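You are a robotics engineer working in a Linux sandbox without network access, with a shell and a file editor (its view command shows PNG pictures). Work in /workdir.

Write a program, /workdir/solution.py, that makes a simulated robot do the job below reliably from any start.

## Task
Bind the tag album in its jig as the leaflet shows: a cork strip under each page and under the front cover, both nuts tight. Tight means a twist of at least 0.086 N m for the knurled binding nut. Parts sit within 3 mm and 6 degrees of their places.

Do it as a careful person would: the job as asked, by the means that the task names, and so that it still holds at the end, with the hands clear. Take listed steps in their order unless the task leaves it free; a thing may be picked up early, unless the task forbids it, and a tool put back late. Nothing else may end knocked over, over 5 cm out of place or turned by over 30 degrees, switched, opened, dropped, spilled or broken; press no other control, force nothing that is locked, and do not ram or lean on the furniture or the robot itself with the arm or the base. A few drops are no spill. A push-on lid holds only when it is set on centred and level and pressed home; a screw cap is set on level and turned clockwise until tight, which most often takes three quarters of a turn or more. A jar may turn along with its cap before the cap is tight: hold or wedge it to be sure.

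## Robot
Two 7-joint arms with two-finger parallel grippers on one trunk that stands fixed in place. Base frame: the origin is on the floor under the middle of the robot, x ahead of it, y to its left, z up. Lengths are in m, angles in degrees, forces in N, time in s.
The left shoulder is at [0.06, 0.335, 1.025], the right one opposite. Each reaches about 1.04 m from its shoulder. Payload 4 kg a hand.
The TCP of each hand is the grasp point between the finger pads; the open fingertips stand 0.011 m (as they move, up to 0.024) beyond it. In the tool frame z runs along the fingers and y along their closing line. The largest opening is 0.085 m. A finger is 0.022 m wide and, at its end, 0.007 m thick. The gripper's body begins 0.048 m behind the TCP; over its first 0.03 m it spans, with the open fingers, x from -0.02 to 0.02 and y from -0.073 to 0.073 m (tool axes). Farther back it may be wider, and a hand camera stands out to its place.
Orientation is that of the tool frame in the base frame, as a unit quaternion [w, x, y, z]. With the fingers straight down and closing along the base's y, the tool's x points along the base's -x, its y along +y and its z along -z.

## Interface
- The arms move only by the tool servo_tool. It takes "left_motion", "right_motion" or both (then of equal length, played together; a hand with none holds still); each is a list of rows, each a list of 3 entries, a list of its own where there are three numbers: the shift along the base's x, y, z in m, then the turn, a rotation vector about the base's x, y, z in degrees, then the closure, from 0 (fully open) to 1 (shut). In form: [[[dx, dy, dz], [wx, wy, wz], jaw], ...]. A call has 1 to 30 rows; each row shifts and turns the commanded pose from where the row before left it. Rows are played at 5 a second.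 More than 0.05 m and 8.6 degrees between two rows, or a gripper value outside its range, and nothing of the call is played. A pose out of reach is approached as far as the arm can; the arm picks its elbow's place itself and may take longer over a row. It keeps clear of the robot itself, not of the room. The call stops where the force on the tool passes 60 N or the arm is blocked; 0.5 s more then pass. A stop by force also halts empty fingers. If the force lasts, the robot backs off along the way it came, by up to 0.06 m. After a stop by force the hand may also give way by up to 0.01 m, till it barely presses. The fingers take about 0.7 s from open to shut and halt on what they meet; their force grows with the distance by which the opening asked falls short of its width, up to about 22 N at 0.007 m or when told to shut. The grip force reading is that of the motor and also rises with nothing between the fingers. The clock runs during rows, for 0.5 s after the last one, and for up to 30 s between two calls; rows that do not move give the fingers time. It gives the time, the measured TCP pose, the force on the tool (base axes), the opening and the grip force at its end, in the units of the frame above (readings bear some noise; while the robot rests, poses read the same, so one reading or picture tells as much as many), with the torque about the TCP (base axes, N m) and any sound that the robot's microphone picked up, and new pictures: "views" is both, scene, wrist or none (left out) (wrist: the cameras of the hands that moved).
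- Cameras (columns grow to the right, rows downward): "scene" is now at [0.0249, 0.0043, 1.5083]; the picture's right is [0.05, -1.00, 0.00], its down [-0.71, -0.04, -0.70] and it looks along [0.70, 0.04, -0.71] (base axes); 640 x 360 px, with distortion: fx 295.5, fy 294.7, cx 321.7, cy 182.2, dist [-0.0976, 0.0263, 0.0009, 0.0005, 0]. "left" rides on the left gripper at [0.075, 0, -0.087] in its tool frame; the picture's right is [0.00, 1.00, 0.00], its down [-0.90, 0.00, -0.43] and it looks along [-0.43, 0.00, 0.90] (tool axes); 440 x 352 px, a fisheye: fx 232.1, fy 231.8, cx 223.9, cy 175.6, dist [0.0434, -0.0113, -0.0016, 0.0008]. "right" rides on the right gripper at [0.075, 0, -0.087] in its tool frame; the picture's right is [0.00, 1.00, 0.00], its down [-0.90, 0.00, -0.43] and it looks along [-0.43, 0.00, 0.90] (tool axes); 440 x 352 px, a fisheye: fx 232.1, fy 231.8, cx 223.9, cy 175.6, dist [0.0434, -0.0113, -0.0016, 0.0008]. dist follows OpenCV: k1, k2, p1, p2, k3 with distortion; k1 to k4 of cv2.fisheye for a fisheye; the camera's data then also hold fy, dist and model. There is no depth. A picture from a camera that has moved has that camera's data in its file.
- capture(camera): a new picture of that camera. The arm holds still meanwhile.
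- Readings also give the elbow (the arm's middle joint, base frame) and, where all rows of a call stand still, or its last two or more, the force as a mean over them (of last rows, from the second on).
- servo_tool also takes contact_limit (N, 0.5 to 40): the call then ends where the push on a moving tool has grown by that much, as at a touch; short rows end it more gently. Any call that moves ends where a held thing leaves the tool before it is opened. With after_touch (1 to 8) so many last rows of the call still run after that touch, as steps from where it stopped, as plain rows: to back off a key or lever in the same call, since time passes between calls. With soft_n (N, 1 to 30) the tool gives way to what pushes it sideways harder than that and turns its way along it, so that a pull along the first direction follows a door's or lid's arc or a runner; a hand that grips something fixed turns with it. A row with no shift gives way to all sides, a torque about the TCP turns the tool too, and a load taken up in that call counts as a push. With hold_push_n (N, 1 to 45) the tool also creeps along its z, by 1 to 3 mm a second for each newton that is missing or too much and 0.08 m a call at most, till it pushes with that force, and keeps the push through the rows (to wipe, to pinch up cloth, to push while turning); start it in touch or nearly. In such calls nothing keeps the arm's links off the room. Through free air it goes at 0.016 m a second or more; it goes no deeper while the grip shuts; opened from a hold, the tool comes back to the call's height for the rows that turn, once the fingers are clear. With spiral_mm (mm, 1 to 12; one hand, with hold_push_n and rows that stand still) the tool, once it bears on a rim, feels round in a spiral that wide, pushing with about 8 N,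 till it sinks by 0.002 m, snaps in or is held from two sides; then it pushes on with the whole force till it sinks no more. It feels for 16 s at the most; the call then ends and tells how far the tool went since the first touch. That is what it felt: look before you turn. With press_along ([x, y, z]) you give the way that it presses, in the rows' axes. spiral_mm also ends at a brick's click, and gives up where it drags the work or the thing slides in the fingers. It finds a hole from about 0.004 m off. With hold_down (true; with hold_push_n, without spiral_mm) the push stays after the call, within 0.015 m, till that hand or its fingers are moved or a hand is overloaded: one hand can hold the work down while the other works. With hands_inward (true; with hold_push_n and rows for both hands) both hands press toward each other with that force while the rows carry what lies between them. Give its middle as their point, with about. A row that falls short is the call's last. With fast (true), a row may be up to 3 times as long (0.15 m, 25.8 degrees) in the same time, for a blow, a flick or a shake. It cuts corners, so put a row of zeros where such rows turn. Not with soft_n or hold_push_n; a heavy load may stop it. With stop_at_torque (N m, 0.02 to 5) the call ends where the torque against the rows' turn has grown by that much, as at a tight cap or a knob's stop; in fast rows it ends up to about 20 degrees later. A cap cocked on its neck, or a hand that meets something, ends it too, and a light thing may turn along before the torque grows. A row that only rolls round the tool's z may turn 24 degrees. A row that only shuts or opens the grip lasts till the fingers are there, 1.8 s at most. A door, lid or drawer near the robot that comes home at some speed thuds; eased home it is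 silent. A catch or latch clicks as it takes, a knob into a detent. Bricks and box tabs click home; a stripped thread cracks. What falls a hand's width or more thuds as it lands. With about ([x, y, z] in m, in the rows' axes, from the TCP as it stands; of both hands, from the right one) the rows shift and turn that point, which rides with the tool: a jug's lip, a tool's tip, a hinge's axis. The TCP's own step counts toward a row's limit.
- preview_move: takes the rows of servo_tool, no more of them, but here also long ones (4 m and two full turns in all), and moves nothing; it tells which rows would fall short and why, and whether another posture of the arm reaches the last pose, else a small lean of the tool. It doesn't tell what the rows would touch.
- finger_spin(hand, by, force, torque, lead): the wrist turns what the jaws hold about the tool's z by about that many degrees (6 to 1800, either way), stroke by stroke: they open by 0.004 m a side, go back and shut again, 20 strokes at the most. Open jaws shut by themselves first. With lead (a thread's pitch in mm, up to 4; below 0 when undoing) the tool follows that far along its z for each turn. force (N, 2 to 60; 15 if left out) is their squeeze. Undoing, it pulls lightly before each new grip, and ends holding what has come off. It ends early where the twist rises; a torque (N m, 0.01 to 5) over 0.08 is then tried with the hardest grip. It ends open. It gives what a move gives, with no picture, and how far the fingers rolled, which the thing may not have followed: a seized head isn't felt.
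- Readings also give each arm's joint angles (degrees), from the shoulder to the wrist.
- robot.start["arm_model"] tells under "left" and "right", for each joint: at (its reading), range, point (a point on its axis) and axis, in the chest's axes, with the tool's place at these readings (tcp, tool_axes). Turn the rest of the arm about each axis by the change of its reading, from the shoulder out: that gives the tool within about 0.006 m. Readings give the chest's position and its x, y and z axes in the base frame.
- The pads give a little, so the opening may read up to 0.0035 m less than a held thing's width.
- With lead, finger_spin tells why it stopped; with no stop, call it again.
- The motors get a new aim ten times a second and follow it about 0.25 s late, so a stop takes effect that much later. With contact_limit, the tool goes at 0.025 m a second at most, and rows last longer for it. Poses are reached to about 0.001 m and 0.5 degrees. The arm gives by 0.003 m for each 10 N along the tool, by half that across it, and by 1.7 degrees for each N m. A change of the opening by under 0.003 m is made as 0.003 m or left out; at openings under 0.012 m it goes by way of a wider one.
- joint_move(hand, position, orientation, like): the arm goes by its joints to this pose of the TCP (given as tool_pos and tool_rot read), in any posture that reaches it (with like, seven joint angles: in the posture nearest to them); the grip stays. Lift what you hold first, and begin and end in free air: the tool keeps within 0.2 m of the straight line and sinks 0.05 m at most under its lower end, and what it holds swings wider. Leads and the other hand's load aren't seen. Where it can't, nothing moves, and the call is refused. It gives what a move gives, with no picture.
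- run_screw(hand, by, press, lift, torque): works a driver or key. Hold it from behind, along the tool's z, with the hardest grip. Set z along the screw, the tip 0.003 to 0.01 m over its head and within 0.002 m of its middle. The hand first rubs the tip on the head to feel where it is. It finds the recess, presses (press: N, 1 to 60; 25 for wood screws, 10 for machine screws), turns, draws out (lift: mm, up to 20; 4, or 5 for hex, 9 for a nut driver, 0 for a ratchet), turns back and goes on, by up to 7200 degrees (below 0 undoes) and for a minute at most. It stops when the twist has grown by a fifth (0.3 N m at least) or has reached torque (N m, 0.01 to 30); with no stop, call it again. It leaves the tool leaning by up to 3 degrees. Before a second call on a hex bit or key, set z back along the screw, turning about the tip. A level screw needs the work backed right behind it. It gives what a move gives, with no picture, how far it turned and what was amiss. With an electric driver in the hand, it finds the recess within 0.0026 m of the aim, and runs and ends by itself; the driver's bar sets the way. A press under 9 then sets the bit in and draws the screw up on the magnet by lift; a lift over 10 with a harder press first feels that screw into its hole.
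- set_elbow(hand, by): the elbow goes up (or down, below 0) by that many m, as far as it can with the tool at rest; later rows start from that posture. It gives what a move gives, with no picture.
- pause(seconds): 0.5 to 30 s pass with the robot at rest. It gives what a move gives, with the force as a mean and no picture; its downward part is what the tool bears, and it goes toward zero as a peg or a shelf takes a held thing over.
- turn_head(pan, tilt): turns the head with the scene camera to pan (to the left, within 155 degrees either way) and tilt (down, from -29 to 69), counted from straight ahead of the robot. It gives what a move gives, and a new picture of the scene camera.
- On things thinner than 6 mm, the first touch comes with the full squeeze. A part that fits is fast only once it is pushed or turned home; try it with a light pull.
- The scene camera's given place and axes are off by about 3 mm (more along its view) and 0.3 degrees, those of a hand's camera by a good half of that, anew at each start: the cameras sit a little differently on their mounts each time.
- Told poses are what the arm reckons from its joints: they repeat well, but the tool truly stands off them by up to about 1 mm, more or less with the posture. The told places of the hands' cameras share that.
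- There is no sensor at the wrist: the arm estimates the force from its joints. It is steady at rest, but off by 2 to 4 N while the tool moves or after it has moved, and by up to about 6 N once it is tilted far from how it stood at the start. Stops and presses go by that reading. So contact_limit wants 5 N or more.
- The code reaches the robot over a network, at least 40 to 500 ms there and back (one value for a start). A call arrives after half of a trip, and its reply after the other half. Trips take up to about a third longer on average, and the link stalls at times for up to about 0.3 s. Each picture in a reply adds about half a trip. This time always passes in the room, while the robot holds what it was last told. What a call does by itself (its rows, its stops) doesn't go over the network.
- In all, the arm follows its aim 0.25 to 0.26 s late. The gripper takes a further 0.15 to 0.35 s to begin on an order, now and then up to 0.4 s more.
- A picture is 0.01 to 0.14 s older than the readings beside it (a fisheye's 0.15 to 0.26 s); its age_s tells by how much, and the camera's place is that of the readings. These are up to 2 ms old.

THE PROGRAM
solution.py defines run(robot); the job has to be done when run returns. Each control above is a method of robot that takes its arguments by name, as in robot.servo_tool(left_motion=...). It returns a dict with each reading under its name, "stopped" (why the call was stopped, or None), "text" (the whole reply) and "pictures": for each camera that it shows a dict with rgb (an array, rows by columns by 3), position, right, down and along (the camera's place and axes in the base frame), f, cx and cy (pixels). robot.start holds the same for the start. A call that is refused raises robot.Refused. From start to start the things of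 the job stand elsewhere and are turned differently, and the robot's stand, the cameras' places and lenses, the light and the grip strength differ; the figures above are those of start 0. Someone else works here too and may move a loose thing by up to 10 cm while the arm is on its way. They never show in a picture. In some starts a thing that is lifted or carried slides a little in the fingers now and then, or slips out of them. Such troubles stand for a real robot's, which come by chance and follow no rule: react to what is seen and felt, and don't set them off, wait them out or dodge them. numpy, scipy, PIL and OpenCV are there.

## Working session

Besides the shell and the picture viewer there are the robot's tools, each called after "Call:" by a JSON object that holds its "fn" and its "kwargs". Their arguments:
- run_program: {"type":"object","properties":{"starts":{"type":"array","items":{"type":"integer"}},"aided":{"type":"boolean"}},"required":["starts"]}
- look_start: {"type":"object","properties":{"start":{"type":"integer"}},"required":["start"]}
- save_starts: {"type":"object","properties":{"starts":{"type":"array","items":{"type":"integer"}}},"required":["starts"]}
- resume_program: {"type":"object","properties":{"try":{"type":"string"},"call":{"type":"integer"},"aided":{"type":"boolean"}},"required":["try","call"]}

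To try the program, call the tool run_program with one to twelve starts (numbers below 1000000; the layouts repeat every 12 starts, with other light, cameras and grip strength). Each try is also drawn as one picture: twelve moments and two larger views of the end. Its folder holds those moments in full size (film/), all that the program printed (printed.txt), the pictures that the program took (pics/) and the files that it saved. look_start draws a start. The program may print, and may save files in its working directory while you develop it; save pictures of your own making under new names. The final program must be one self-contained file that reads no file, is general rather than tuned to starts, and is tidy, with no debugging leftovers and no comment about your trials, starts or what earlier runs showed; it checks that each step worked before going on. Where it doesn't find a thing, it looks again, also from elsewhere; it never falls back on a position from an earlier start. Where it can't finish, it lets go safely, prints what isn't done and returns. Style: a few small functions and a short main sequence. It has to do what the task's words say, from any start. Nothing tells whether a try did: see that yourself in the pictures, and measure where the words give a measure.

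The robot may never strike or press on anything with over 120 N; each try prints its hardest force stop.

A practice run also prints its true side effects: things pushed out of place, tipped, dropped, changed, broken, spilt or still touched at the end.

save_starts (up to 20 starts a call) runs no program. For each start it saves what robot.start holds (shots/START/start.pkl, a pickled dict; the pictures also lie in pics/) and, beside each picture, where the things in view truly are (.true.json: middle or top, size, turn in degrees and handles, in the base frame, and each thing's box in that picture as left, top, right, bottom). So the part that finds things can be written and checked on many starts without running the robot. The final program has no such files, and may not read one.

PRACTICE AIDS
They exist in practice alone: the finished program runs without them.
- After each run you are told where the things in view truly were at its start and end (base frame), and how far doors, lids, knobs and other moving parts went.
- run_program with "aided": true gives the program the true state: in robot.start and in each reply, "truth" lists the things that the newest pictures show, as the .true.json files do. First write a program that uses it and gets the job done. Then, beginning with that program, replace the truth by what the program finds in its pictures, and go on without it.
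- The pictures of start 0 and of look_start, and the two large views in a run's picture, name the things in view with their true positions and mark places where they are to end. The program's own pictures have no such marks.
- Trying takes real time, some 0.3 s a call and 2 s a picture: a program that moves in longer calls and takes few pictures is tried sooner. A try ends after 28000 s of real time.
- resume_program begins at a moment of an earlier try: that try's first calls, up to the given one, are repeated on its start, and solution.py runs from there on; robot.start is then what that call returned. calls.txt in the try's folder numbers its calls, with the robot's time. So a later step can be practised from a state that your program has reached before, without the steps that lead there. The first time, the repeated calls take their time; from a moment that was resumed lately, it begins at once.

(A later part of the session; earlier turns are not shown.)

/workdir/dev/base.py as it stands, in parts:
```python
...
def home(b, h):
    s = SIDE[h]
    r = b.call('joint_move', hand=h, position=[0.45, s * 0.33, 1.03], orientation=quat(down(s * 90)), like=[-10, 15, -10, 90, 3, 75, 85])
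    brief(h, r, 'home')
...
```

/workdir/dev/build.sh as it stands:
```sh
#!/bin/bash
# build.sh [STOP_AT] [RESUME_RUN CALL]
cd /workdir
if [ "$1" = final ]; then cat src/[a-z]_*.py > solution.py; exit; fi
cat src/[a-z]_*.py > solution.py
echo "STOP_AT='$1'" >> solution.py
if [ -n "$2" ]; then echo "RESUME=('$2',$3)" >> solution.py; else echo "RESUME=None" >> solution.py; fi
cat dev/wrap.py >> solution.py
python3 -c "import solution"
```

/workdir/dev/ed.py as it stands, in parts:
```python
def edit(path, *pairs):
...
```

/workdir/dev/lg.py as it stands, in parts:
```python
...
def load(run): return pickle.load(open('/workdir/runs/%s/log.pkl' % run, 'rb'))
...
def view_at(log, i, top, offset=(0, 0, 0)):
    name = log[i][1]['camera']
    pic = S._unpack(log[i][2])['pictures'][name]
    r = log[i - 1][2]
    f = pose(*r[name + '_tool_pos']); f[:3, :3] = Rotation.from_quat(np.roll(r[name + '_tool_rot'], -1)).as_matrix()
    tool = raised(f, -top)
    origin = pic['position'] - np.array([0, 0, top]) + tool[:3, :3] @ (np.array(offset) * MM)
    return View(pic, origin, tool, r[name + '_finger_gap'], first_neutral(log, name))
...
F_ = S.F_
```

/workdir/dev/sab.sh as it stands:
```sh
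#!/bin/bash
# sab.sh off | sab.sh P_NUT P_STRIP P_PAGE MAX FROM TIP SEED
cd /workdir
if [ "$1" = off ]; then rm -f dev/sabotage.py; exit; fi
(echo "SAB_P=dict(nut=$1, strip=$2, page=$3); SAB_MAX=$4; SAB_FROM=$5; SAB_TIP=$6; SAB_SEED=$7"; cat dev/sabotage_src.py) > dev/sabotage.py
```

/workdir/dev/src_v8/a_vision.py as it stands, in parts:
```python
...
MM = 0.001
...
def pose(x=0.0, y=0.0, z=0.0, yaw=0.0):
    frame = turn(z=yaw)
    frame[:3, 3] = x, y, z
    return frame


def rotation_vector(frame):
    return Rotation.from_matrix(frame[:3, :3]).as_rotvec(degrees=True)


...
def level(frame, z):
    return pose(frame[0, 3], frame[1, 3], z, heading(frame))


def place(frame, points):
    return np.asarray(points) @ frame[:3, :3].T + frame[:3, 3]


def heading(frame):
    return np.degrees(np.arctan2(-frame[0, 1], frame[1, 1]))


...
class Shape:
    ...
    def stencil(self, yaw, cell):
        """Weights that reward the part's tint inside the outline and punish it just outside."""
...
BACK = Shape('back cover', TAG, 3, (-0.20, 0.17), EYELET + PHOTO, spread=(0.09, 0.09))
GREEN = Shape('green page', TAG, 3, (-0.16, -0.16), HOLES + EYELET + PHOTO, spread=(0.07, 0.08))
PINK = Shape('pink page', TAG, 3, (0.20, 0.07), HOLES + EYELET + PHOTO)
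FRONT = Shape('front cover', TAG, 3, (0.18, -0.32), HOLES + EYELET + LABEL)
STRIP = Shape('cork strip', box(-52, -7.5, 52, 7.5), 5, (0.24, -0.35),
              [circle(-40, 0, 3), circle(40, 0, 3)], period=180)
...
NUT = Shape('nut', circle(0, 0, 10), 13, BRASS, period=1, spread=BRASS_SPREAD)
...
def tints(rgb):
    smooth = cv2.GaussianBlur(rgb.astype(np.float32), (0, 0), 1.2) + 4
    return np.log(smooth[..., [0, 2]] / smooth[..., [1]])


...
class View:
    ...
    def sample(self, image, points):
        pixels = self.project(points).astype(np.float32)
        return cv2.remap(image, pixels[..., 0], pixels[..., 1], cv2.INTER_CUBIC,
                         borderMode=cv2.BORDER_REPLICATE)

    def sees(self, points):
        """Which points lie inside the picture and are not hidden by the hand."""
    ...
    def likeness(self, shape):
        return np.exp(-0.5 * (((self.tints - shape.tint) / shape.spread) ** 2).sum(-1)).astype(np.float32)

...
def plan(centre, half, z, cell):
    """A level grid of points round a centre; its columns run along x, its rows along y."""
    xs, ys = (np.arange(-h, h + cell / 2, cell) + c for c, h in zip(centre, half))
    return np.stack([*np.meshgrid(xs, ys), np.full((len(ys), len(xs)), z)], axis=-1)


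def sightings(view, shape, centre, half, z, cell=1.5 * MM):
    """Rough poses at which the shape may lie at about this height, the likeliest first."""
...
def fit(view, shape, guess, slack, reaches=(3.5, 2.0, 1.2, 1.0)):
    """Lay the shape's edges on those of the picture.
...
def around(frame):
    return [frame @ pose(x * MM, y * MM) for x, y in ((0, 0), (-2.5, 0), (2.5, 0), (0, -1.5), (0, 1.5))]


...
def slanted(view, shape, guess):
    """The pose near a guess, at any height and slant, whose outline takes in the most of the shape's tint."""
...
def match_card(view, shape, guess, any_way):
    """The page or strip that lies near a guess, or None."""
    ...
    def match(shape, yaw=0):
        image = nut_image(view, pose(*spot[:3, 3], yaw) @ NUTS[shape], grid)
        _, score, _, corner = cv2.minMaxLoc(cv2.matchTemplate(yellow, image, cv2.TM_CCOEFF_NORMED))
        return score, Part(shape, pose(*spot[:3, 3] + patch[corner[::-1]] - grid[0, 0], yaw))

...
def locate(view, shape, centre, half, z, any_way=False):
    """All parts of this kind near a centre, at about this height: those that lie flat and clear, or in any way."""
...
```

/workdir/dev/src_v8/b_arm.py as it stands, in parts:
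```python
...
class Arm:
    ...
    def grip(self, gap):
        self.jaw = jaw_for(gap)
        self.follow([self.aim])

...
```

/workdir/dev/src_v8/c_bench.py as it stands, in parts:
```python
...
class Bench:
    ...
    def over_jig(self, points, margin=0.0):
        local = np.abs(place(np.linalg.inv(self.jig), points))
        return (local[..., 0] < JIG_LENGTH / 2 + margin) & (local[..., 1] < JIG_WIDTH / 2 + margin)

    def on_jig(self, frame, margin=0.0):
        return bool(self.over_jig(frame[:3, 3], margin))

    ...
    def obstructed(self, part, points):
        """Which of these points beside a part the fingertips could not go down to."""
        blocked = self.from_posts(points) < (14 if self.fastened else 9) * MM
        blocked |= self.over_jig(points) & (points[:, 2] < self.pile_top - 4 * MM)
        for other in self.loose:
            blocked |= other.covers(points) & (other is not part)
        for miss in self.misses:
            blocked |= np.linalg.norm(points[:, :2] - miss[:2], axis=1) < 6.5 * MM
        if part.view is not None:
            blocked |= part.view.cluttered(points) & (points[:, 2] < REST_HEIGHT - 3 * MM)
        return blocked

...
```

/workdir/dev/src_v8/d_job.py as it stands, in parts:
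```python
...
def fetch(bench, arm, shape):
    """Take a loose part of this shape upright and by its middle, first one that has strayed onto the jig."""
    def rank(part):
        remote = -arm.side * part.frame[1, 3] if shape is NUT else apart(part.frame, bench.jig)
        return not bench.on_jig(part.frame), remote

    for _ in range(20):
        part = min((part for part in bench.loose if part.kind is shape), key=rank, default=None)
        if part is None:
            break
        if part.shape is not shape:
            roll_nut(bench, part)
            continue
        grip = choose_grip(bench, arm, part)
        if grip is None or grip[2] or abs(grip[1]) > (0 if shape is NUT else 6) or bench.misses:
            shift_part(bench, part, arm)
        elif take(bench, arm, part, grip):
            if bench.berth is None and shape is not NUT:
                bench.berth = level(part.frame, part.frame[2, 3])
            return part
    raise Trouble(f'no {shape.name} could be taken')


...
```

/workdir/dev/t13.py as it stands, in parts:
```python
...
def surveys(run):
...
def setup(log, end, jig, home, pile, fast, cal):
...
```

```bash
cd /workdir; python3 dev/cap.py 029_start11 308 328 453 488 528 576; cat dev/cap.py | head -30
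```

```text
# cap.py RUN CALL... : sheet of the last captures at or before these calls
import sys; sys.path.insert(0,'/workdir/dev')
from lg import *
ims = []
for c in sys.argv[1:]:
    if "_" in c: log = load(c); continue
    i = max(j for j in range(int(c) + 1) if log[j][0] == 'capture')
    im = S._unpack(log[i][2])['pictures'][log[i][1]['camera']]['rgb']
    im = cv2.resize(im, None, fx=1.2, fy=1.2, interpolation=cv2.INTER_CUBIC)
    cv2.putText(im, str(i), (5, 20), 0, 0.7, (255, 0, 0), 2); ims.append(im)
while len(ims) % 3: ims.append(ims[0] * 0)
save('/tmp/cap.png', np.vstack([np.hstack(ims[i:i + 3]) for i in range(0, len(ims), 3)]))Traceback (most recent call last):
  File "/workdir/dev/cap.py", line 3, in <module>
    from lg import *
  File "/workdir/dev/lg.py", line 28, in <module>
    F_ = S.F_
         ^^^^
AttributeError: module 'solution' has no attribute 'F_'
```

View /tmp/cap.png

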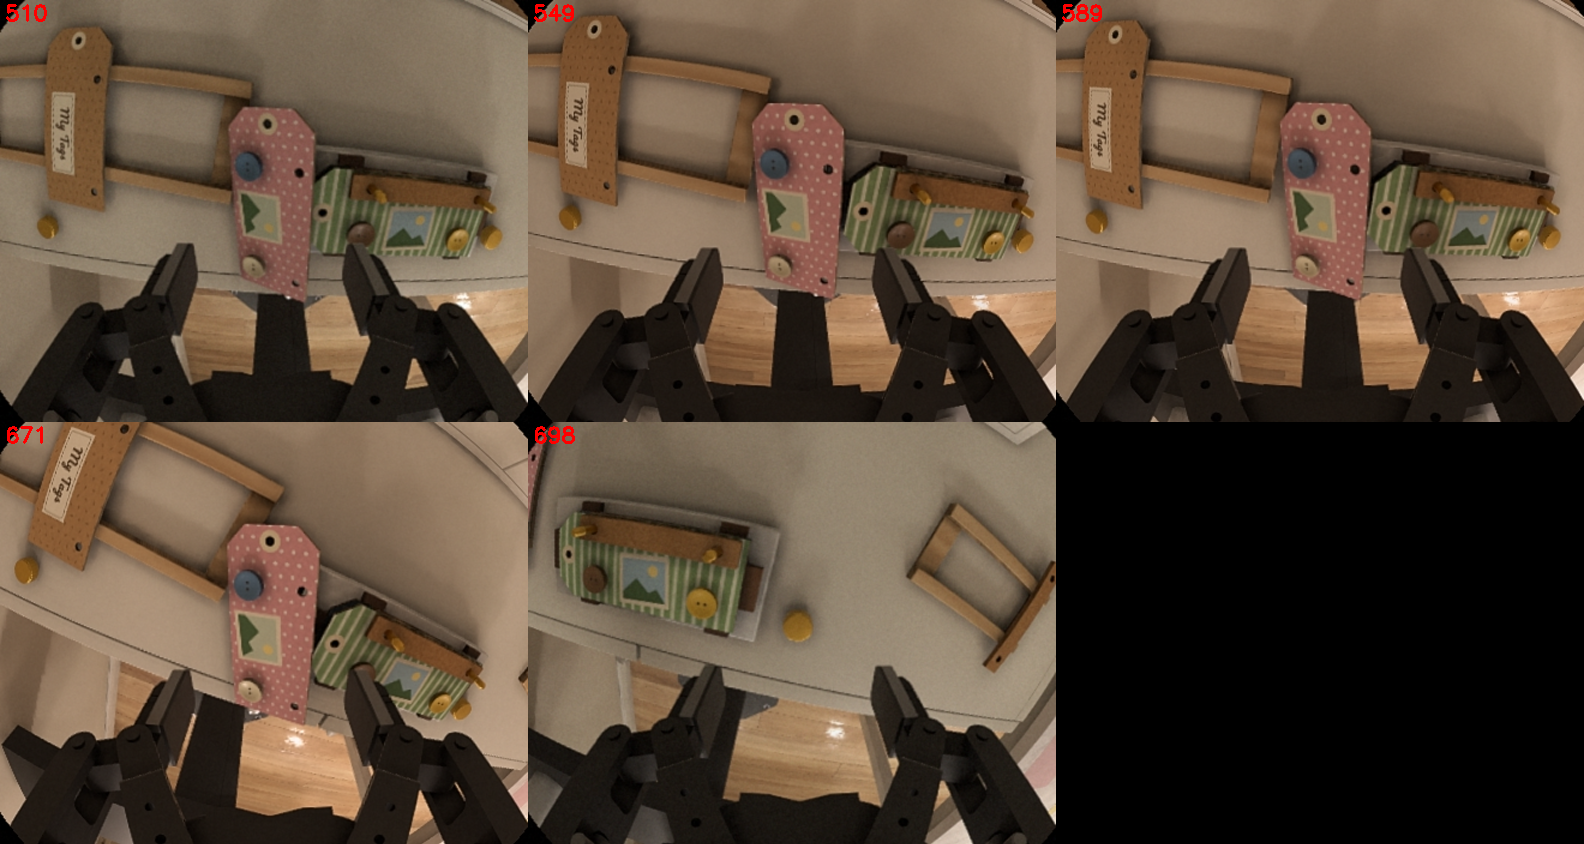

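```bash
cd /workdir; dev/build.sh ""; python3 dev/cap.py 029_start11 308 328 453 488 528 576
```

```text
(no output)
```

View /tmp/cap.png

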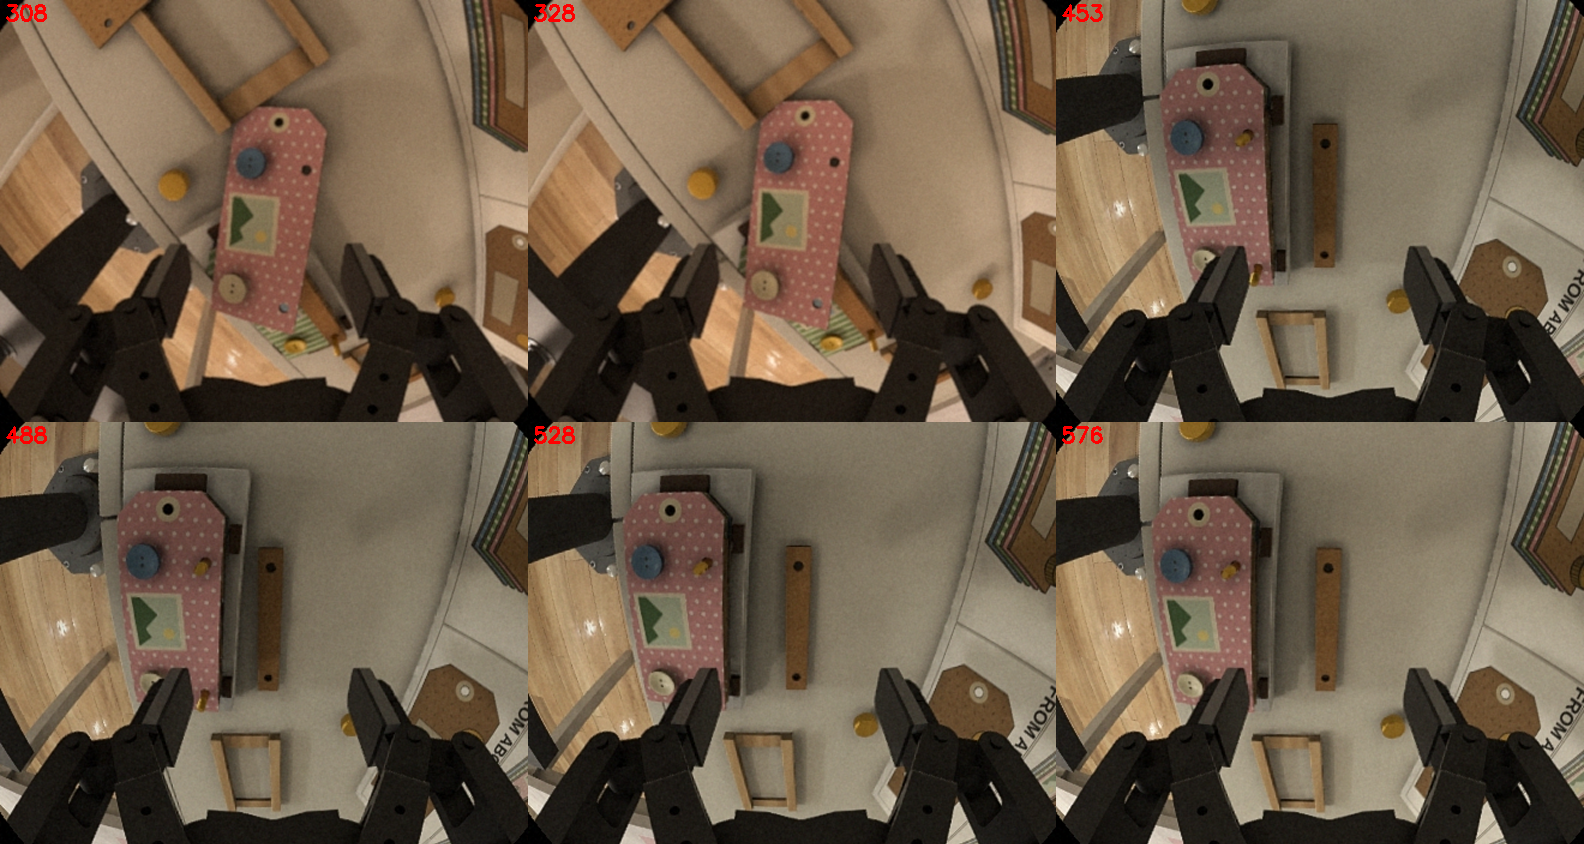

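```bash
cd /workdir; cat dev/lg.py; cat dev/ed.py; sed -n 1,40p dev/t22.py
```

```text
import sys, pickle
sys.path.insert(0, '/workdir')
import solution as S
from solution import *
def load(run): return pickle.load(open('/workdir/runs/%s/log.pkl' % run, 'rb'))
def first_neutral(log, name):
    for n, k, r in log:
        if n == 'capture' and k['camera'] == name:
            return commonest_tint(S._unpack(r)['pictures'][name]['rgb'])
def view_at(log, i, top, offset=(0, 0, 0)):
    name = log[i][1]['camera']
    pic = S._unpack(log[i][2])['pictures'][name]
    r = log[i - 1][2]
    f = pose(*r[name + '_tool_pos']); f[:3, :3] = Rotation.from_quat(np.roll(r[name + '_tool_rot'], -1)).as_matrix()
    tool = raised(f, -top)
    origin = pic['position'] - np.array([0, 0, top]) + tool[:3, :3] @ (np.array(offset) * MM)
    return View(pic, origin, tool, r[name + '_finger_gap'], first_neutral(log, name))
def overlay(view, items, zoom=3, crop=None):
    im = cv2.resize(view.picture['rgb'], None, fx=zoom, fy=zoom, interpolation=cv2.INTER_CUBIC)
    for shape, frame, col in items:
        if frame is None: continue
        p, n = silhouette(view, shape, frame); w = place(frame, p)
        for (u, v), s in zip(view.project(w), view.sees(w)):
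            if s: cv2.circle(im, (int(round((u + .5) * zoom - .5)), int(round((v + .5) * zoom - .5))), 1, col, -1)
    if crop: im = im[crop[1] * zoom:crop[3] * zoom, crop[0] * zoom:crop[2] * zoom]
    return im
def save(name, im): cv2.imwrite(name, im[..., ::-1])
F_ = S.F_
def edit(path, *pairs):
    s = open(path).read()
    for old, new in pairs:
        if isinstance(old, tuple):
            i = s.index(old[0]); j = s.index(old[1], i) if old[1] else len(s)
            s = s[:i] + new + s[j:]
        else:
            assert s.count(old) == 1, (path, old, s.count(old))
            s = s.replace(old, new)
    open(path, 'w').write(s)
# hand-over places, offline
import sys, io; sys.path.insert(0, '/workdir/dev')
from t13 import *
def work(run):
    log = load(run); end, *state = next(surveys(run))
    b, views, truth = setup(log, end, *state)
    it = iter(views); b.use = lambda a: a; b.overview = lambda *a: next(it)
    S._rec = type('X', (), dict(log=[0], clock=0, truth=None)); S._out = io.StringIO()
    for a in b.arms: a.top = .8
    b.survey(); b.choose_spot(); b.jig = b.spot
    b.loose = [p for p in b.loose if p.kind is not NUT]
    row = '%s spot %s' % (run, F_(b.spot))
    for user in b.arms:
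        giver = b.arms[user is b.left]
        nut = Part(NUT, pose())
        try:
            nut.frame = b.free_spot(giver, pose(y=.12 * user.side) @ b.jig, .03, nut)
            room = room_at(room_in(b.ground()), nut.frame[:3, 3])
            row += ' | to %s: %d %d room %d grip %s' % (user.name, *(nut.frame[:2, 3] / MM), room / MM, choose_grip(b, user, nut))
        except Trouble as t: row += ' | %s' % t
    return row
if __name__ == '__main__':
    with Pool(2) as p:
        for o in p.imap(work, sys.argv[1:]): print(o, flush=True)
```

```bash
cd /workdir; grep -n "tune\|top " runs/029_start11/trace.txt | head -12; cat > dev/t23.py <<'EOF'
import sys; sys.path.insert(0,'/workdir/dev')
from lg import *
import re
log = load('029_start11')
for call, was in ((308, (649.6,16.4,29.2)), (328, (646,13,35))):
    v = view_at(log, call, .8)
    v0 = view_at(log, 304, .8)
    f0 = locate(v0, PINK, np.array([.65,.016]), (.02,.02), .029, True)
    print(call, [F_(p.frame) for p in f0])
    print(' sight', [F_(g) for g in sightings(v, PINK, np.array(was[:2])*MM, (.02,.02), was[2]*MM)])
    for g in sightings(v, PINK, np.array(was[:2])*MM, (.02,.02), was[2]*MM):
        s = slanted(v, PINK, g); print('  slanted', F_(s), rotation_vector(np.linalg.inv(level(s,0))@s).round(1), [round(fit(v, PINK, x, 2*np.array([5,5,5,1,3,5]))[1],2) for x in around(s)])
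    m = match_card(v, PINK, f0[0].frame, False)
    print(' direct', m and F_(m.frame), rotation_vector(np.linalg.inv(level(f0[0].frame,0))@f0[0].frame).round(1))
EOF
python3 dev/t23.py
```

```text
6:#26 68s attempt STEP feel_top ['right'] True
9:#33 81s tune_camera right top 0.8011 offset [-3.29 -0.38  4.07] jig [724.5 -41.0 0.0 y-90.29 t0.00] true 725 -40 17 y-90 t0
14:#42 99s attempt STEP feel_top ['left'] True
17:#49 113s tune_camera left top 0.8008 offset [-1.83  1.65  2.91] jig [725.0 -40.7 0.0 y-89.93 t0.00] true 725 -40 17 y-90 t0
54:#145 284s tune_camera left top 0.8008 offset [-1.81  1.66  3.06] jig [622.9 -52.6 0.0 y-90.07 t0.00] true 623 -52 17 y-90 t0
58:#153 300s tune_camera right top 0.8011 offset [-3.22 -0.37  4.3 ] jig [622.3 -53.3 0.0 y-90.39 t0.00] true 623 -52 17 y-90 t0
308 ['[649.2 18.8 33.0 y-120.25 t32.04]']
 sight ['[649.1 17.4 29.2 y-128.00 t0.00]']
  slanted [649.1 20.1 38.0 y-123.89 t25.43] [ 18.  -17.9  -2.9] [np.float64(0.98), np.float64(0.97), np.float64(0.97), np.float64(0.8), np.float64(0.97)]
 direct [648.9 19.2 33.0 y-120.18 t32.10] [ 21.9 -23.4  -4.6]
328 ['[649.2 18.8 33.0 y-120.25 t32.04]']
 sight ['[650.0 20.0 35.0 y-128.00 t0.00]']
  slanted [649.8 20.0 37.3 y-123.41 t26.53] [ 17.4 -20.   -3.1] [np.float64(0.97), np.float64(0.97), np.float64(0.97), np.float64(0.65), np.float64(0.98)]
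 direct [649.2 18.9 32.9 y-120.11 t32.14] [ 21.9 -23.4  -4.6]
```

```bash
cd /workdir; cat > dev/t23.py <<'EOF'
import sys; sys.path.insert(0,'/workdir/dev')
from lg import *
log = load('029_start11')
off=(-1.81,1.66,3.06)
for call, was in ((308, (649.6,16.4,29.2)), (328, (646,13,35))):
    v = view_at(log, call, .8008, off)
    v0 = view_at(log, 304, .8008, off)
    f0 = locate(v0, PINK, np.array([.65,.016]), (.02,.02), .029, True)
    print(call, [F_(p.frame) for p in f0])
    for dz in (-1, -.5, 0, .5, 1):
      for g in sightings(v, PINK, np.array(was[:2])*MM, (.02,.02), (was[2]+dz)*MM):
        s = slanted(v, PINK, g); print('  slanted', F_(s), rotation_vector(np.linalg.inv(level(s,0))@s).round(1), [float(round(fit(v, PINK, x, 2*np.array([5,5,5,1,3,5]))[1],2)) for x in around(s)])
    m = match_card(v, PINK, f0[0].frame, False)
    print(' direct', m and F_(m.frame), rotation_vector(np.linalg.inv(level(f0[0].frame,0))@f0[0].frame).round(1))
EOF
python3 dev/t23.py
```

```text
308 ['[649.6 16.4 29.1 y-120.26 t32.01]']
 direct [649.4 16.7 29.1 y-120.14 t32.16] [ 21.9 -23.4  -4.6]
328 ['[649.6 16.4 29.1 y-120.26 t32.01]']
 direct [649.6 16.5 29.0 y-120.06 t32.23] [ 21.9 -23.4  -4.6]
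```

```bash
cd /workdir; cat > dev/t23.py <<'EOF'
import sys; sys.path.insert(0,'/workdir/dev')
from lg import *
log = load('029_start11')
off=(-1.81,1.66,3.06)
v0 = view_at(log, 304, .8008, off)
f0 = locate(v0, PINK, np.array([.65,.016]), (.02,.02), .029, True)[0].frame
for call in (304,308,328,350):
    v = view_at(log, call, .8008, off)
    shape=PINK; cell=1.5*MM; centre=f0[:2,3]; half=(.02,.02); z=.029
    grid = plan(centre, np.add(half, shape.length / 2 + 10 * MM), z + shape.height, cell)
    tinted = v.sample(v.likeness(shape), grid) * v.sees(grid)
    yaws = np.arange(0, shape.period, 4)
    scores = np.array([cv2.filter2D(tinted, -1, shape.stencil(yaw, cell), borderType=cv2.BORDER_CONSTANT) for yaw in yaws])
    inside = place(f0, shape.edges[shape.rim, :3] - 4 * MM * shape.edges[shape.rim, 3:])
    t = v.sample(v.tints.astype(np.float32), inside[None])[0]
    print(call, scores.max(), v.tinted(PINK, inside), np.median(t,0))
v = view_at(log, 272, .8008, off)
f = locate(v, PINK, np.array([.688,.109]), (.02,.02), .01)[0].frame
inside = place(f, shape.edges[shape.rim, :3] - 4 * MM * shape.edges[shape.rim, 3:])
print(v.tinted(PINK, inside), np.median(v.sample(v.tints.astype(np.float32), inside[None])[0],0))
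EOF
python3 dev/t23.py
```

```text
304 0.23182116 0.43295482053595075 [0.2723934  0.04255552]
308 0.21536785 0.3979369987875728 [0.27400336 0.04198126]
328 0.23925418 0.4359312542414261 [0.27274382 0.04573025]
350 0.23206536 0.430149821911828 [0.27074328 0.04439498]
0.5720269154694121 [0.25911152 0.06898221]
```

```bash
cd /workdir; cat > dev/t24.py <<'EOF'
# tints and sighting scores of the close looks in logged runs
import sys, re, glob; sys.path.insert(0,'/workdir/dev')
from lg import *
from multiprocessing import Pool
SH = {'green page': GREEN, 'pink page': PINK, 'front cover': FRONT, 'cork strip': STRIP}
def work(run):
    log = load(run); rows = []; cal = {}
    for line in open('/workdir/runs/%s/trace.txt' % run):
        m = re.match(r'#(\d+) \d+s tune_camera (\w+) top ([\d.]+) offset \[(.*?)\]', line)
        if m: cal[m[2]] = float(m[3]), [float(x) for x in m[4].split()]
        m = re.match(r'#(\d+) \d+s look_again True (green page|pink page|front cover|cork strip) \[(\S+) (\S+) (\S+) y(\S+) t(\S+)\]', line)
        if m and float(m[7]) < 1:
            i = max(j for j in range(int(m[1]) + 1) if log[j][0] == 'capture'); name = log[i][1]['camera']
            v = view_at(log, i, *cal[name]); shape = SH[m[2]]
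            f = pose(float(m[3])*MM, float(m[4])*MM, float(m[5])*MM, float(m[6]))
            inside = place(f, shape.edges[shape.rim, :3] - 4 * MM * shape.edges[shape.rim, 3:])
            inside = inside[v.sees(inside)]
            cell=1.5*MM
            grid = plan(f[:2,3], np.add((.01,.01), shape.length / 2 + 10 * MM), f[2,3] + shape.height, cell)
            tinted = v.sample(v.likeness(shape), grid) * v.sees(grid)
            sc = cv2.filter2D(tinted, -1, shape.stencil(heading(f), cell), borderType=cv2.BORDER_CONSTANT).max()
            rows.append((m[2], run, name, *np.median(v.sample(v.tints.astype(np.float32), inside[None])[0],0), v.tinted(shape, inside), sc))
    return rows
if __name__ == '__main__':
    runs = sorted(p.split('/')[-2] for p in glob.glob('/workdir/runs/02[689]_*/log.pkl'))
    with Pool(2) as p: rows = sum(p.map(work, runs), [])
    for k in SH:
        a = np.array([r[3:] for r in rows if r[0] == k])
        print(k, SH[k].tint, SH[k].spread, len(a)); print(np.percentile(a, [0, 10, 50, 90, 100], axis=0).round(3))
    pickle.dump(rows, open('/tmp/tints.pkl','wb'))
EOF
time python3 dev/t24.py
```

```text
green page (-0.16, -0.16) (0.07, 0.08) 39
[[-0.122 -0.175  0.524  0.396]
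 [-0.119 -0.167  0.558  0.413]
 [-0.113 -0.155  0.586  0.444]
 [-0.11  -0.144  0.615  0.462]
 [-0.106 -0.141  0.627  0.483]]
pink page (0.2, 0.07) (0.06, 0.08) 35
[[0.232 0.054 0.495 0.354]
 [0.241 0.06  0.562 0.442]
 [0.252 0.067 0.62  0.504]
 [0.259 0.076 0.668 0.548]
 [0.27  0.078 0.724 0.601]]
front cover (0.18, -0.32) (0.06, 0.08) 30
[[ 0.207 -0.342  0.655  0.572]
 [ 0.216 -0.338  0.705  0.609]
 [ 0.221 -0.325  0.743  0.641]
 [ 0.226 -0.314  0.786  0.674]
 [ 0.229 -0.31   0.853  0.728]]
cork strip (0.24, -0.35) (0.06, 0.08) 104
[[ 0.259 -0.413  0.537  0.436]
 [ 0.263 -0.389  0.698  0.532]
 [ 0.27  -0.357  0.823  0.615]
 [ 0.279 -0.348  0.863  0.664]
 [ 0.289 -0.338  0.888  0.696]]
real	0m4.087s
user	0m6.697s
sys	0m0.631s
```

```bash
cd /workdir; cat dev/t13.py | head -60; grep -m3 " survey " runs/028_start31/trace.txt | cut -c1-600
```

```text
# the survey's perception on all logged surveys, against the truth
import sys, re, time; sys.path.insert(0, '/workdir/dev')
from lg import *
from multiprocessing import Pool
import io
class R: start = None
KEY = {'green page': 'green', 'pink page': 'pink', 'front cover': 'front', 'cork strip': 'cork', 'nut': 'nut'}
def surveys(run):
    cal = dict(left=(.8, (0, 0, 0)), right=(.8, (0, 0, 0))); pile = 1; home = None; fast = 0
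    for l in open('runs/%s/trace.txt' % run):
        m = re.search(r'tune_camera (\w+) top (\S+) offset \[(.*?)\]', l)
        if m: cal[m.group(1)] = float(m.group(2)), [float(x) for x in m.group(3).split()]
        if 'STEP add_layer' in l and 'True' in l: pile += 1
        if 'STEP fasten' in l and 'True' in l: fast += 1
        m = re.match(r'#(\d+) \S+ survey jig \[(\S+) (\S+) \S+ y(\S+)', l)
        if m:
            jig = pose(float(m.group(2)) * MM, float(m.group(3)) * MM, 0, float(m.group(4)))
            home = jig if home is None else home
            yield int(m.group(1)), jig, home, pile, min(fast, 2), dict(cal)
def setup(log, end, jig, home, pile, fast, cal):
    caps = [i for i in range(end + 1) if log[i][0] == 'capture'][-4:]
    R.start = S._unpack(log[0][2]); b = Bench(R); b.jig, b.home = jig, home; b.fastened = set(range(fast))
    for s in LAYERS[1:pile]: b.pile.append((s, b.pile_top))
    views = [view_at(log, i, *cal[log[i][1]['camera']]) for i in caps]
    truth = {}
    for i in caps:
        for t in log[i][2].get('truth') or []:
            if 'yaw' in t: truth[t['name'], tuple(t['centre'])] = t
    return b, views, list(truth.values())
def work(arg):
    run, only = (arg.split(':') + [None])[:2]
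    log = load(run); out = []
    for end, *state in surveys(run):
        if only and end != int(only): continue
        b, views, truth = setup(log, end, *state)
        it = iter(views); b.use = lambda a: a; b.overview = lambda *a: next(it)
        S._rec = type('X', (), dict(log=[0], clock=0, truth=None)); S._out = io.StringIO()
        t0 = time.time(); b.survey(); row = '%s #%d %.0fs pile %d' % (run, end, time.time() - t0, len(b.pile))
        for p in b.loose:
            ts = [t for t in truth if KEY[p.kind.name] in t['name']]
            t = min(ts, key=lambda t: np.linalg.norm(np.array(t['centre'][:2]) - p.frame[:2, 3]))
            e = np.linalg.norm(np.array(t['centre'][:2]) - p.frame[:2, 3]) / MM
            odd = e > 5 or min(t['tilt'], 180 - t['tilt']) > 2 or p.shape is not p.kind or b.on_jig(p.frame)
            if odd: row += ' %s e%d(true z%d y%d t%d)' % (S.P_(p), e, (t['centre'][2] - .8) / MM, t['yaw'], t['tilt'])
        for k in set(b.to_come):
            n = sum(p.kind is k for p in b.loose) - b.to_come.count(k)
            if n: row += ' %s%+d' % (k.name, n)
        out.append(row)
    return out
if __name__ == '__main__':
    with Pool(2) as p:
        for o in p.imap(work, sys.argv[1:]): print('\n'.join(o), flush=True)
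#19 32s survey jig [727.5 -41.4 0.0 y-89.98 t0.00] fro[698 213 9 y171 t0] gre[710 298 10 y171 t1] pin[686 129 8 y171 t0] cor[704 -202 8 y167 t0] cor[694 -246 8 y167 t0] cor[684 -290 7 y167 t0] nut[630 -120 0 y0 t0] nut[656 -53 0 y0 t0]
#99 164s survey jig [724.9 -40.4 0.0 y-90.04 t0.00] fro[696 214 8 y171 t0] gre[708 299 9 y171 t0] pin[684 130 8 y171 t0] cor[703 -204 6 y167 t0] cor[693 -247 7 y167 t0] cor[683 -291 7 y167 t0] nut[619 -137 0 y0 t0] nut[635 11 0 y0 t0]
```

```bash
cd /workdir; cat > dev/t25.py <<'EOF'
# tints and sighting scores in the survey views
import sys, re, glob; sys.path.insert(0,'/workdir/dev')
from t13 import *
def work(run):
    log = load(run); rows = []
    end, *state = next(surveys(run))
    b, views, truth = setup(log, end, *state)
    for v in views:
        for shape in (BACK, GREEN, PINK, FRONT, STRIP):
            for p in locate(v, shape, v.origin[:2], (.18,.19), .017 if shape is BACK else .007):
                f = p.frame
                if f[0,3] > b.home[0,3] + .06: continue
                inside = place(f, shape.edges[shape.rim, :3] - 4 * MM * shape.edges[shape.rim, 3:])
                inside = inside[v.sees(inside)]
                cell=1.5*MM
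                grid = plan(f[:2,3], np.add((.01,.01), shape.length / 2 + 10 * MM), f[2,3] + shape.height, cell)
                tinted = v.sample(v.likeness(shape), grid) * v.sees(grid)
                sc = cv2.filter2D(tinted, -1, shape.stencil(heading(f), cell), borderType=cv2.BORDER_CONSTANT).max()
                rows.append((shape.name, run, '', *np.median(v.sample(v.tints.astype(np.float32), inside[None])[0],0), v.tinted(shape, inside), sc))
    return rows
if __name__ == '__main__':
    runs = sorted(p.split('/')[-2] for p in glob.glob('/workdir/runs/02[689]_*/log.pkl'))
    with Pool(2) as p: rows = sum(p.map(work, runs), [])
    for s in (BACK, GREEN, PINK, FRONT, STRIP):
        a = np.array([r[3:] for r in rows if r[0] == s.name])
        print(s.name, s.tint, s.spread, len(a)); print(np.percentile(a, [0, 10, 50, 90, 100], axis=0).round(3))
EOF
time python3 dev/t25.py
```

```text
back cover (-0.2, 0.17) (0.09, 0.09) 52
[[-0.176  0.149  0.684  0.566]
 [-0.172  0.162  0.698  0.583]
 [-0.161  0.176  0.747  0.613]
 [-0.151  0.184  0.788  0.637]
 [-0.148  0.19   0.807  0.646]]
green page (-0.16, -0.16) (0.07, 0.08) 26
[[-0.122 -0.182  0.59   0.411]
 [-0.12  -0.173  0.619  0.438]
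 [-0.113 -0.16   0.662  0.482]
 [-0.106 -0.148  0.713  0.521]
 [-0.104 -0.141  0.717  0.526]]
pink page (0.2, 0.07) (0.06, 0.08) 56
[[0.219 0.047 0.62  0.445]
 [0.226 0.055 0.651 0.478]
 [0.237 0.061 0.712 0.549]
 [0.245 0.073 0.767 0.615]
 [0.248 0.074 0.803 0.639]]
front cover (0.18, -0.32) (0.06, 0.08) 36
[[ 0.196 -0.332  0.726  0.561]
 [ 0.203 -0.325  0.752  0.593]
 [ 0.214 -0.312  0.792  0.646]
 [ 0.218 -0.303  0.874  0.701]
 [ 0.224 -0.297  0.899  0.732]]
cork strip (0.24, -0.35) (0.06, 0.08) 147
[[ 0.249 -0.362  0.754  0.564]
 [ 0.254 -0.348  0.796  0.583]
 [ 0.26  -0.339  0.825  0.612]
 [ 0.268 -0.327  0.861  0.649]
 [ 0.272 -0.32   0.879  0.684]]
real	2m7.984s
user	3m48.874s
sys	0m7.610s
```

```bash
cd /workdir; cat > /tmp/e.py <<'EOF'
import sys; sys.path.insert(0,'/workdir/dev')
from ed import edit
edit('src/a_vision.py',
 ("TAG, 3, (-0.16, -0.16)", "TAG, 3, (-0.135, -0.16)"),
 ("TAG, 3, (0.20, 0.07)", "TAG, 3, (0.235, 0.065)"))
edit('src/c_bench.py',
 ("blocked |= self.over_jig(points) & (points", "blocked |= self.over_jig(points, 7 * MM) & (points"))
edit('src/d_job.py',
 ("""        if grip is None or grip[2] or abs(grip[1]) > (0 if shape is NUT else 6) or bench.misses:
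""", """        doubtful = bench.misses or (shape is NUT and bench.on_jig(part.frame))
        if doubtful or grip is None or grip[2] or abs(grip[1]) > (0 if shape is NUT else 6):
"""))
EOF
python3 /tmp/e.py; dev/build.sh ""; python3 dev/t24.py; nproc; (time python3 dev/t13.py $(ls runs | grep "^02[89]_")) > /tmp/t13_after.txt 2>&1 &
sleep 500; cat /tmp/t13_after.txt | cut -c1-220
```

```text
green page (-0.135, -0.16) (0.07, 0.08) 39
[[-0.122 -0.175  0.625  0.438]
 [-0.119 -0.167  0.651  0.462]
 [-0.113 -0.155  0.666  0.487]
 [-0.11  -0.144  0.706  0.517]
 [-0.106 -0.141  0.724  0.537]]
pink page (0.235, 0.065) (0.06, 0.08) 35
[[0.232 0.054 0.663 0.534]
 [0.241 0.06  0.722 0.619]
 [0.252 0.067 0.768 0.655]
 [0.259 0.076 0.792 0.679]
 [0.27  0.078 0.804 0.693]]
front cover (0.18, -0.32) (0.06, 0.08) 30
[[ 0.207 -0.342  0.655  0.572]
 [ 0.216 -0.338  0.705  0.609]
 [ 0.221 -0.325  0.743  0.641]
 [ 0.226 -0.314  0.786  0.674]
 [ 0.229 -0.31   0.853  0.728]]
cork strip (0.24, -0.35) (0.06, 0.08) 104
[[ 0.259 -0.413  0.537  0.436]
 [ 0.263 -0.389  0.698  0.532]
 [ 0.27  -0.357  0.823  0.615]
 [ 0.279 -0.348  0.863  0.664]
 [ 0.289 -0.338  0.888  0.696]]
2
multiprocessing.pool.RemoteTraceback: 
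"""
Traceback (most recent call last):
  File "/workdir/dev/t13.py", line 41, in work
    t = min(ts, key=lambda t: np.linalg.norm(np.array(t['centre'][:2]) - p.frame[:2, 3]))
ValueError: min() iterable argument is empty
"""

The above exception was the direct cause of the following exception:

Traceback (most recent call last):
  File "/workdir/dev/t13.py", line 52, in <module>
    for o in p.imap(work, sys.argv[1:]): print('\n'.join(o), flush=True)
             ~~~~~~^^^^^^^^^^^^^^^^^^^^
ValueError: min() iterable argument is empty

real	0m9.158s
user	0m17.253s
sys	0m0.681s
```

```bash
cd /workdir; (time timeout 560 python3 dev/t13.py $(ls runs | grep "^029_")) > /tmp/t13_after.txt 2>&1; cat /tmp/t13_after.txt | cut -c1-200
```

```text
029_start0 #19 8s pile 1
029_start0 #169 7s pile 2 gre[707 325 9 y-176 t1] e0(true z15 y-177 t3)
029_start0 #200 7s pile 2 gre[658 78 15 y-114 t13] e1(true z22 y-116 t17)
029_start0 #387 4s pile 5
029_start11 #19 8s pile 1
029_start11 #69 8s pile 1
029_start11 #296 6s pile 4 pin[650 16 28 y-122 t28] e1(true z33 y-130 t32)
029_start11 #321 7s pile 4 pin[650 17 30 y-121 t29] e0(true z33 y-130 t32)
029_start11 #342 7s pile 4 pin[650 16 29 y-121 t28] e1(true z33 y-130 t32)
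029_start11 #446 5s pile 5
029_start11 #481 5s pile 5
029_start11 #521 5s pile 5
029_start11 #569 4s pile 5
029_start11 #687 3s pile 6
029_start11 #818 2s pile 7
029_start2 #19 8s pile 1
029_start2 #147 8s pile 1 cor[663 -107 8 y30 t0] e2(true z9 y27 t7)
029_start2 #246 8s pile 2 gre[700 330 10 y-176 t0] e1(true z15 y-176 t4)
029_start2 #279 8s pile 2
029_start2 #348 6s pile 3 cor[678 -105 8 y51 t0] e0(true z11 y50 t152)
029_start2 #383 7s pile 3
029_start2 #491 6s pile 4 pin[630 0 36 y-99 t0] e1(true z36 y-100 t0)
029_start2 #599 6s pile 5 cor[665 -16 40 y89 t3] e0(true z30 y89 t180)
029_start2 #692 1s pile 7 nut[659 33 44 y0 t0] e0(true z52 y-129 t19)
029_start3 #19 8s pile 1
029_start3 #149 8s pile 1 cor[705 -78 7 y48 t0] e5(true z7 y49 t90)
029_start3 #257 8s pile 2 gre[743 302 8 y178 t1] e1(true z15 y179 t3)
029_start3 #291 8s pile 2
029_start3 #381 7s pile 3
029_start3 #421 7s pile 3
029_start3 #555 4s pile 5
029_start3 #629 3s pile 6
029_start3 #707 1s pile 7 nut[680 34 44 y0 t0] e0(true z52 y-175 t19)
029_start3 #753 1s pile 7
029_start6 #19 8s pile 1
029_start6 #81 8s pile 1
029_start6 #354 5s pile 5
029_start6 #508 1s pile 7
029_start7 #19 8s pile 1
029_start7 #173 7s pile 2 gre[701 267 11 y-177 t0] e0(true z15 y-177 t3)
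029_start7 #219 8s pile 2 gre[702 268 8 y-177 t1] e1(true z15 y-177 t3)
029_start7 #286 8s pile 2 gre[664 69 5 y-115 t1] e3(true z36 y-116 t29)
029_start7 #395 6s pile 3
029_start7 #497 7s pile 4 pin[640 74 17 y-176 t31] e1(true z20 y-175 t30)
029_start7 #538 6s pile 4 pin[638 80 0 y-172 t1] e2(true z17 y-173 t26)
029_start7 #577 6s pile 4 pin[636 80 6 y-177 t1] e1(true z18 y-174 t28)
029_start7 #616 6s pile 4 pin[635 75 2 y-168 t2] e2(true z19 y-168 t28)
029_start7 #659 6s pile 4 pin[635 77 8 y-155 t2] e2(true z19 y-158 t26)
029_start7 #726 6s pile 4
029_start7 #920 1s pile 7
029_start8 #19 8s pile 1
029_start8 #149 10s pile 1 cor[694 -61 38 y74 t8] e6(true z24 y73 t0)
029_start8 #247 8s pile 2 gre[734 283 10 y-170 t0] e1(true z15 y-171 t3)
029_start8 #285 8s pile 2 gre[736 293 10 y-174 t1] e0(true z15 y-174 t3)
029_start8 #386 7s pile 3
029_start8 #541 4s pile 6 fro[672 8 47 y-99 t14] e1(true z49 y-99 t16)
029_start8 #649 2s pile 7 nut[681 35 44 y0 t0] e1(true z50 y-6 t1)
029_start9 #19 8s pile 1
029_start9 #99 8s pile 1
029_start9 #187 10s pile 1 cor[645 -11 35 y85 t32] e4(true z23 y91 t179)
029_start9 #365 6s pile 4 pin[629 14 33 y-96 t0] e0(true z36 y-97 t0)
029_start9 #422 6s pile 4 pin[647 1 45 y-90 t23] e1(true z48 y-91 t26)
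029_start9 #560 3s pile 6 fro[605 100 7 y-116 t8] e0(true z14 y-116 t21)
029_start9 #598 3s pile 6

real	3m29.833s
user	6m25.392s
sys	0m5.683s
```

```bash
cd /workdir; rm -rf dev/src_v9; cp -r src dev/src_v9; dev/sab.sh 0.45 0.5 0.5 1 0.1 None 5; dev/build.sh ""; tail -5 solution.py
```

```text
        if robot: pickle.dump(_rec.log, open('log.pkl', 'wb'))
class Stop_(BaseException): pass
if STOP_AT:
    def _stop(*a, **k): raise Stop_()
    _G[STOP_AT] = _stop
```

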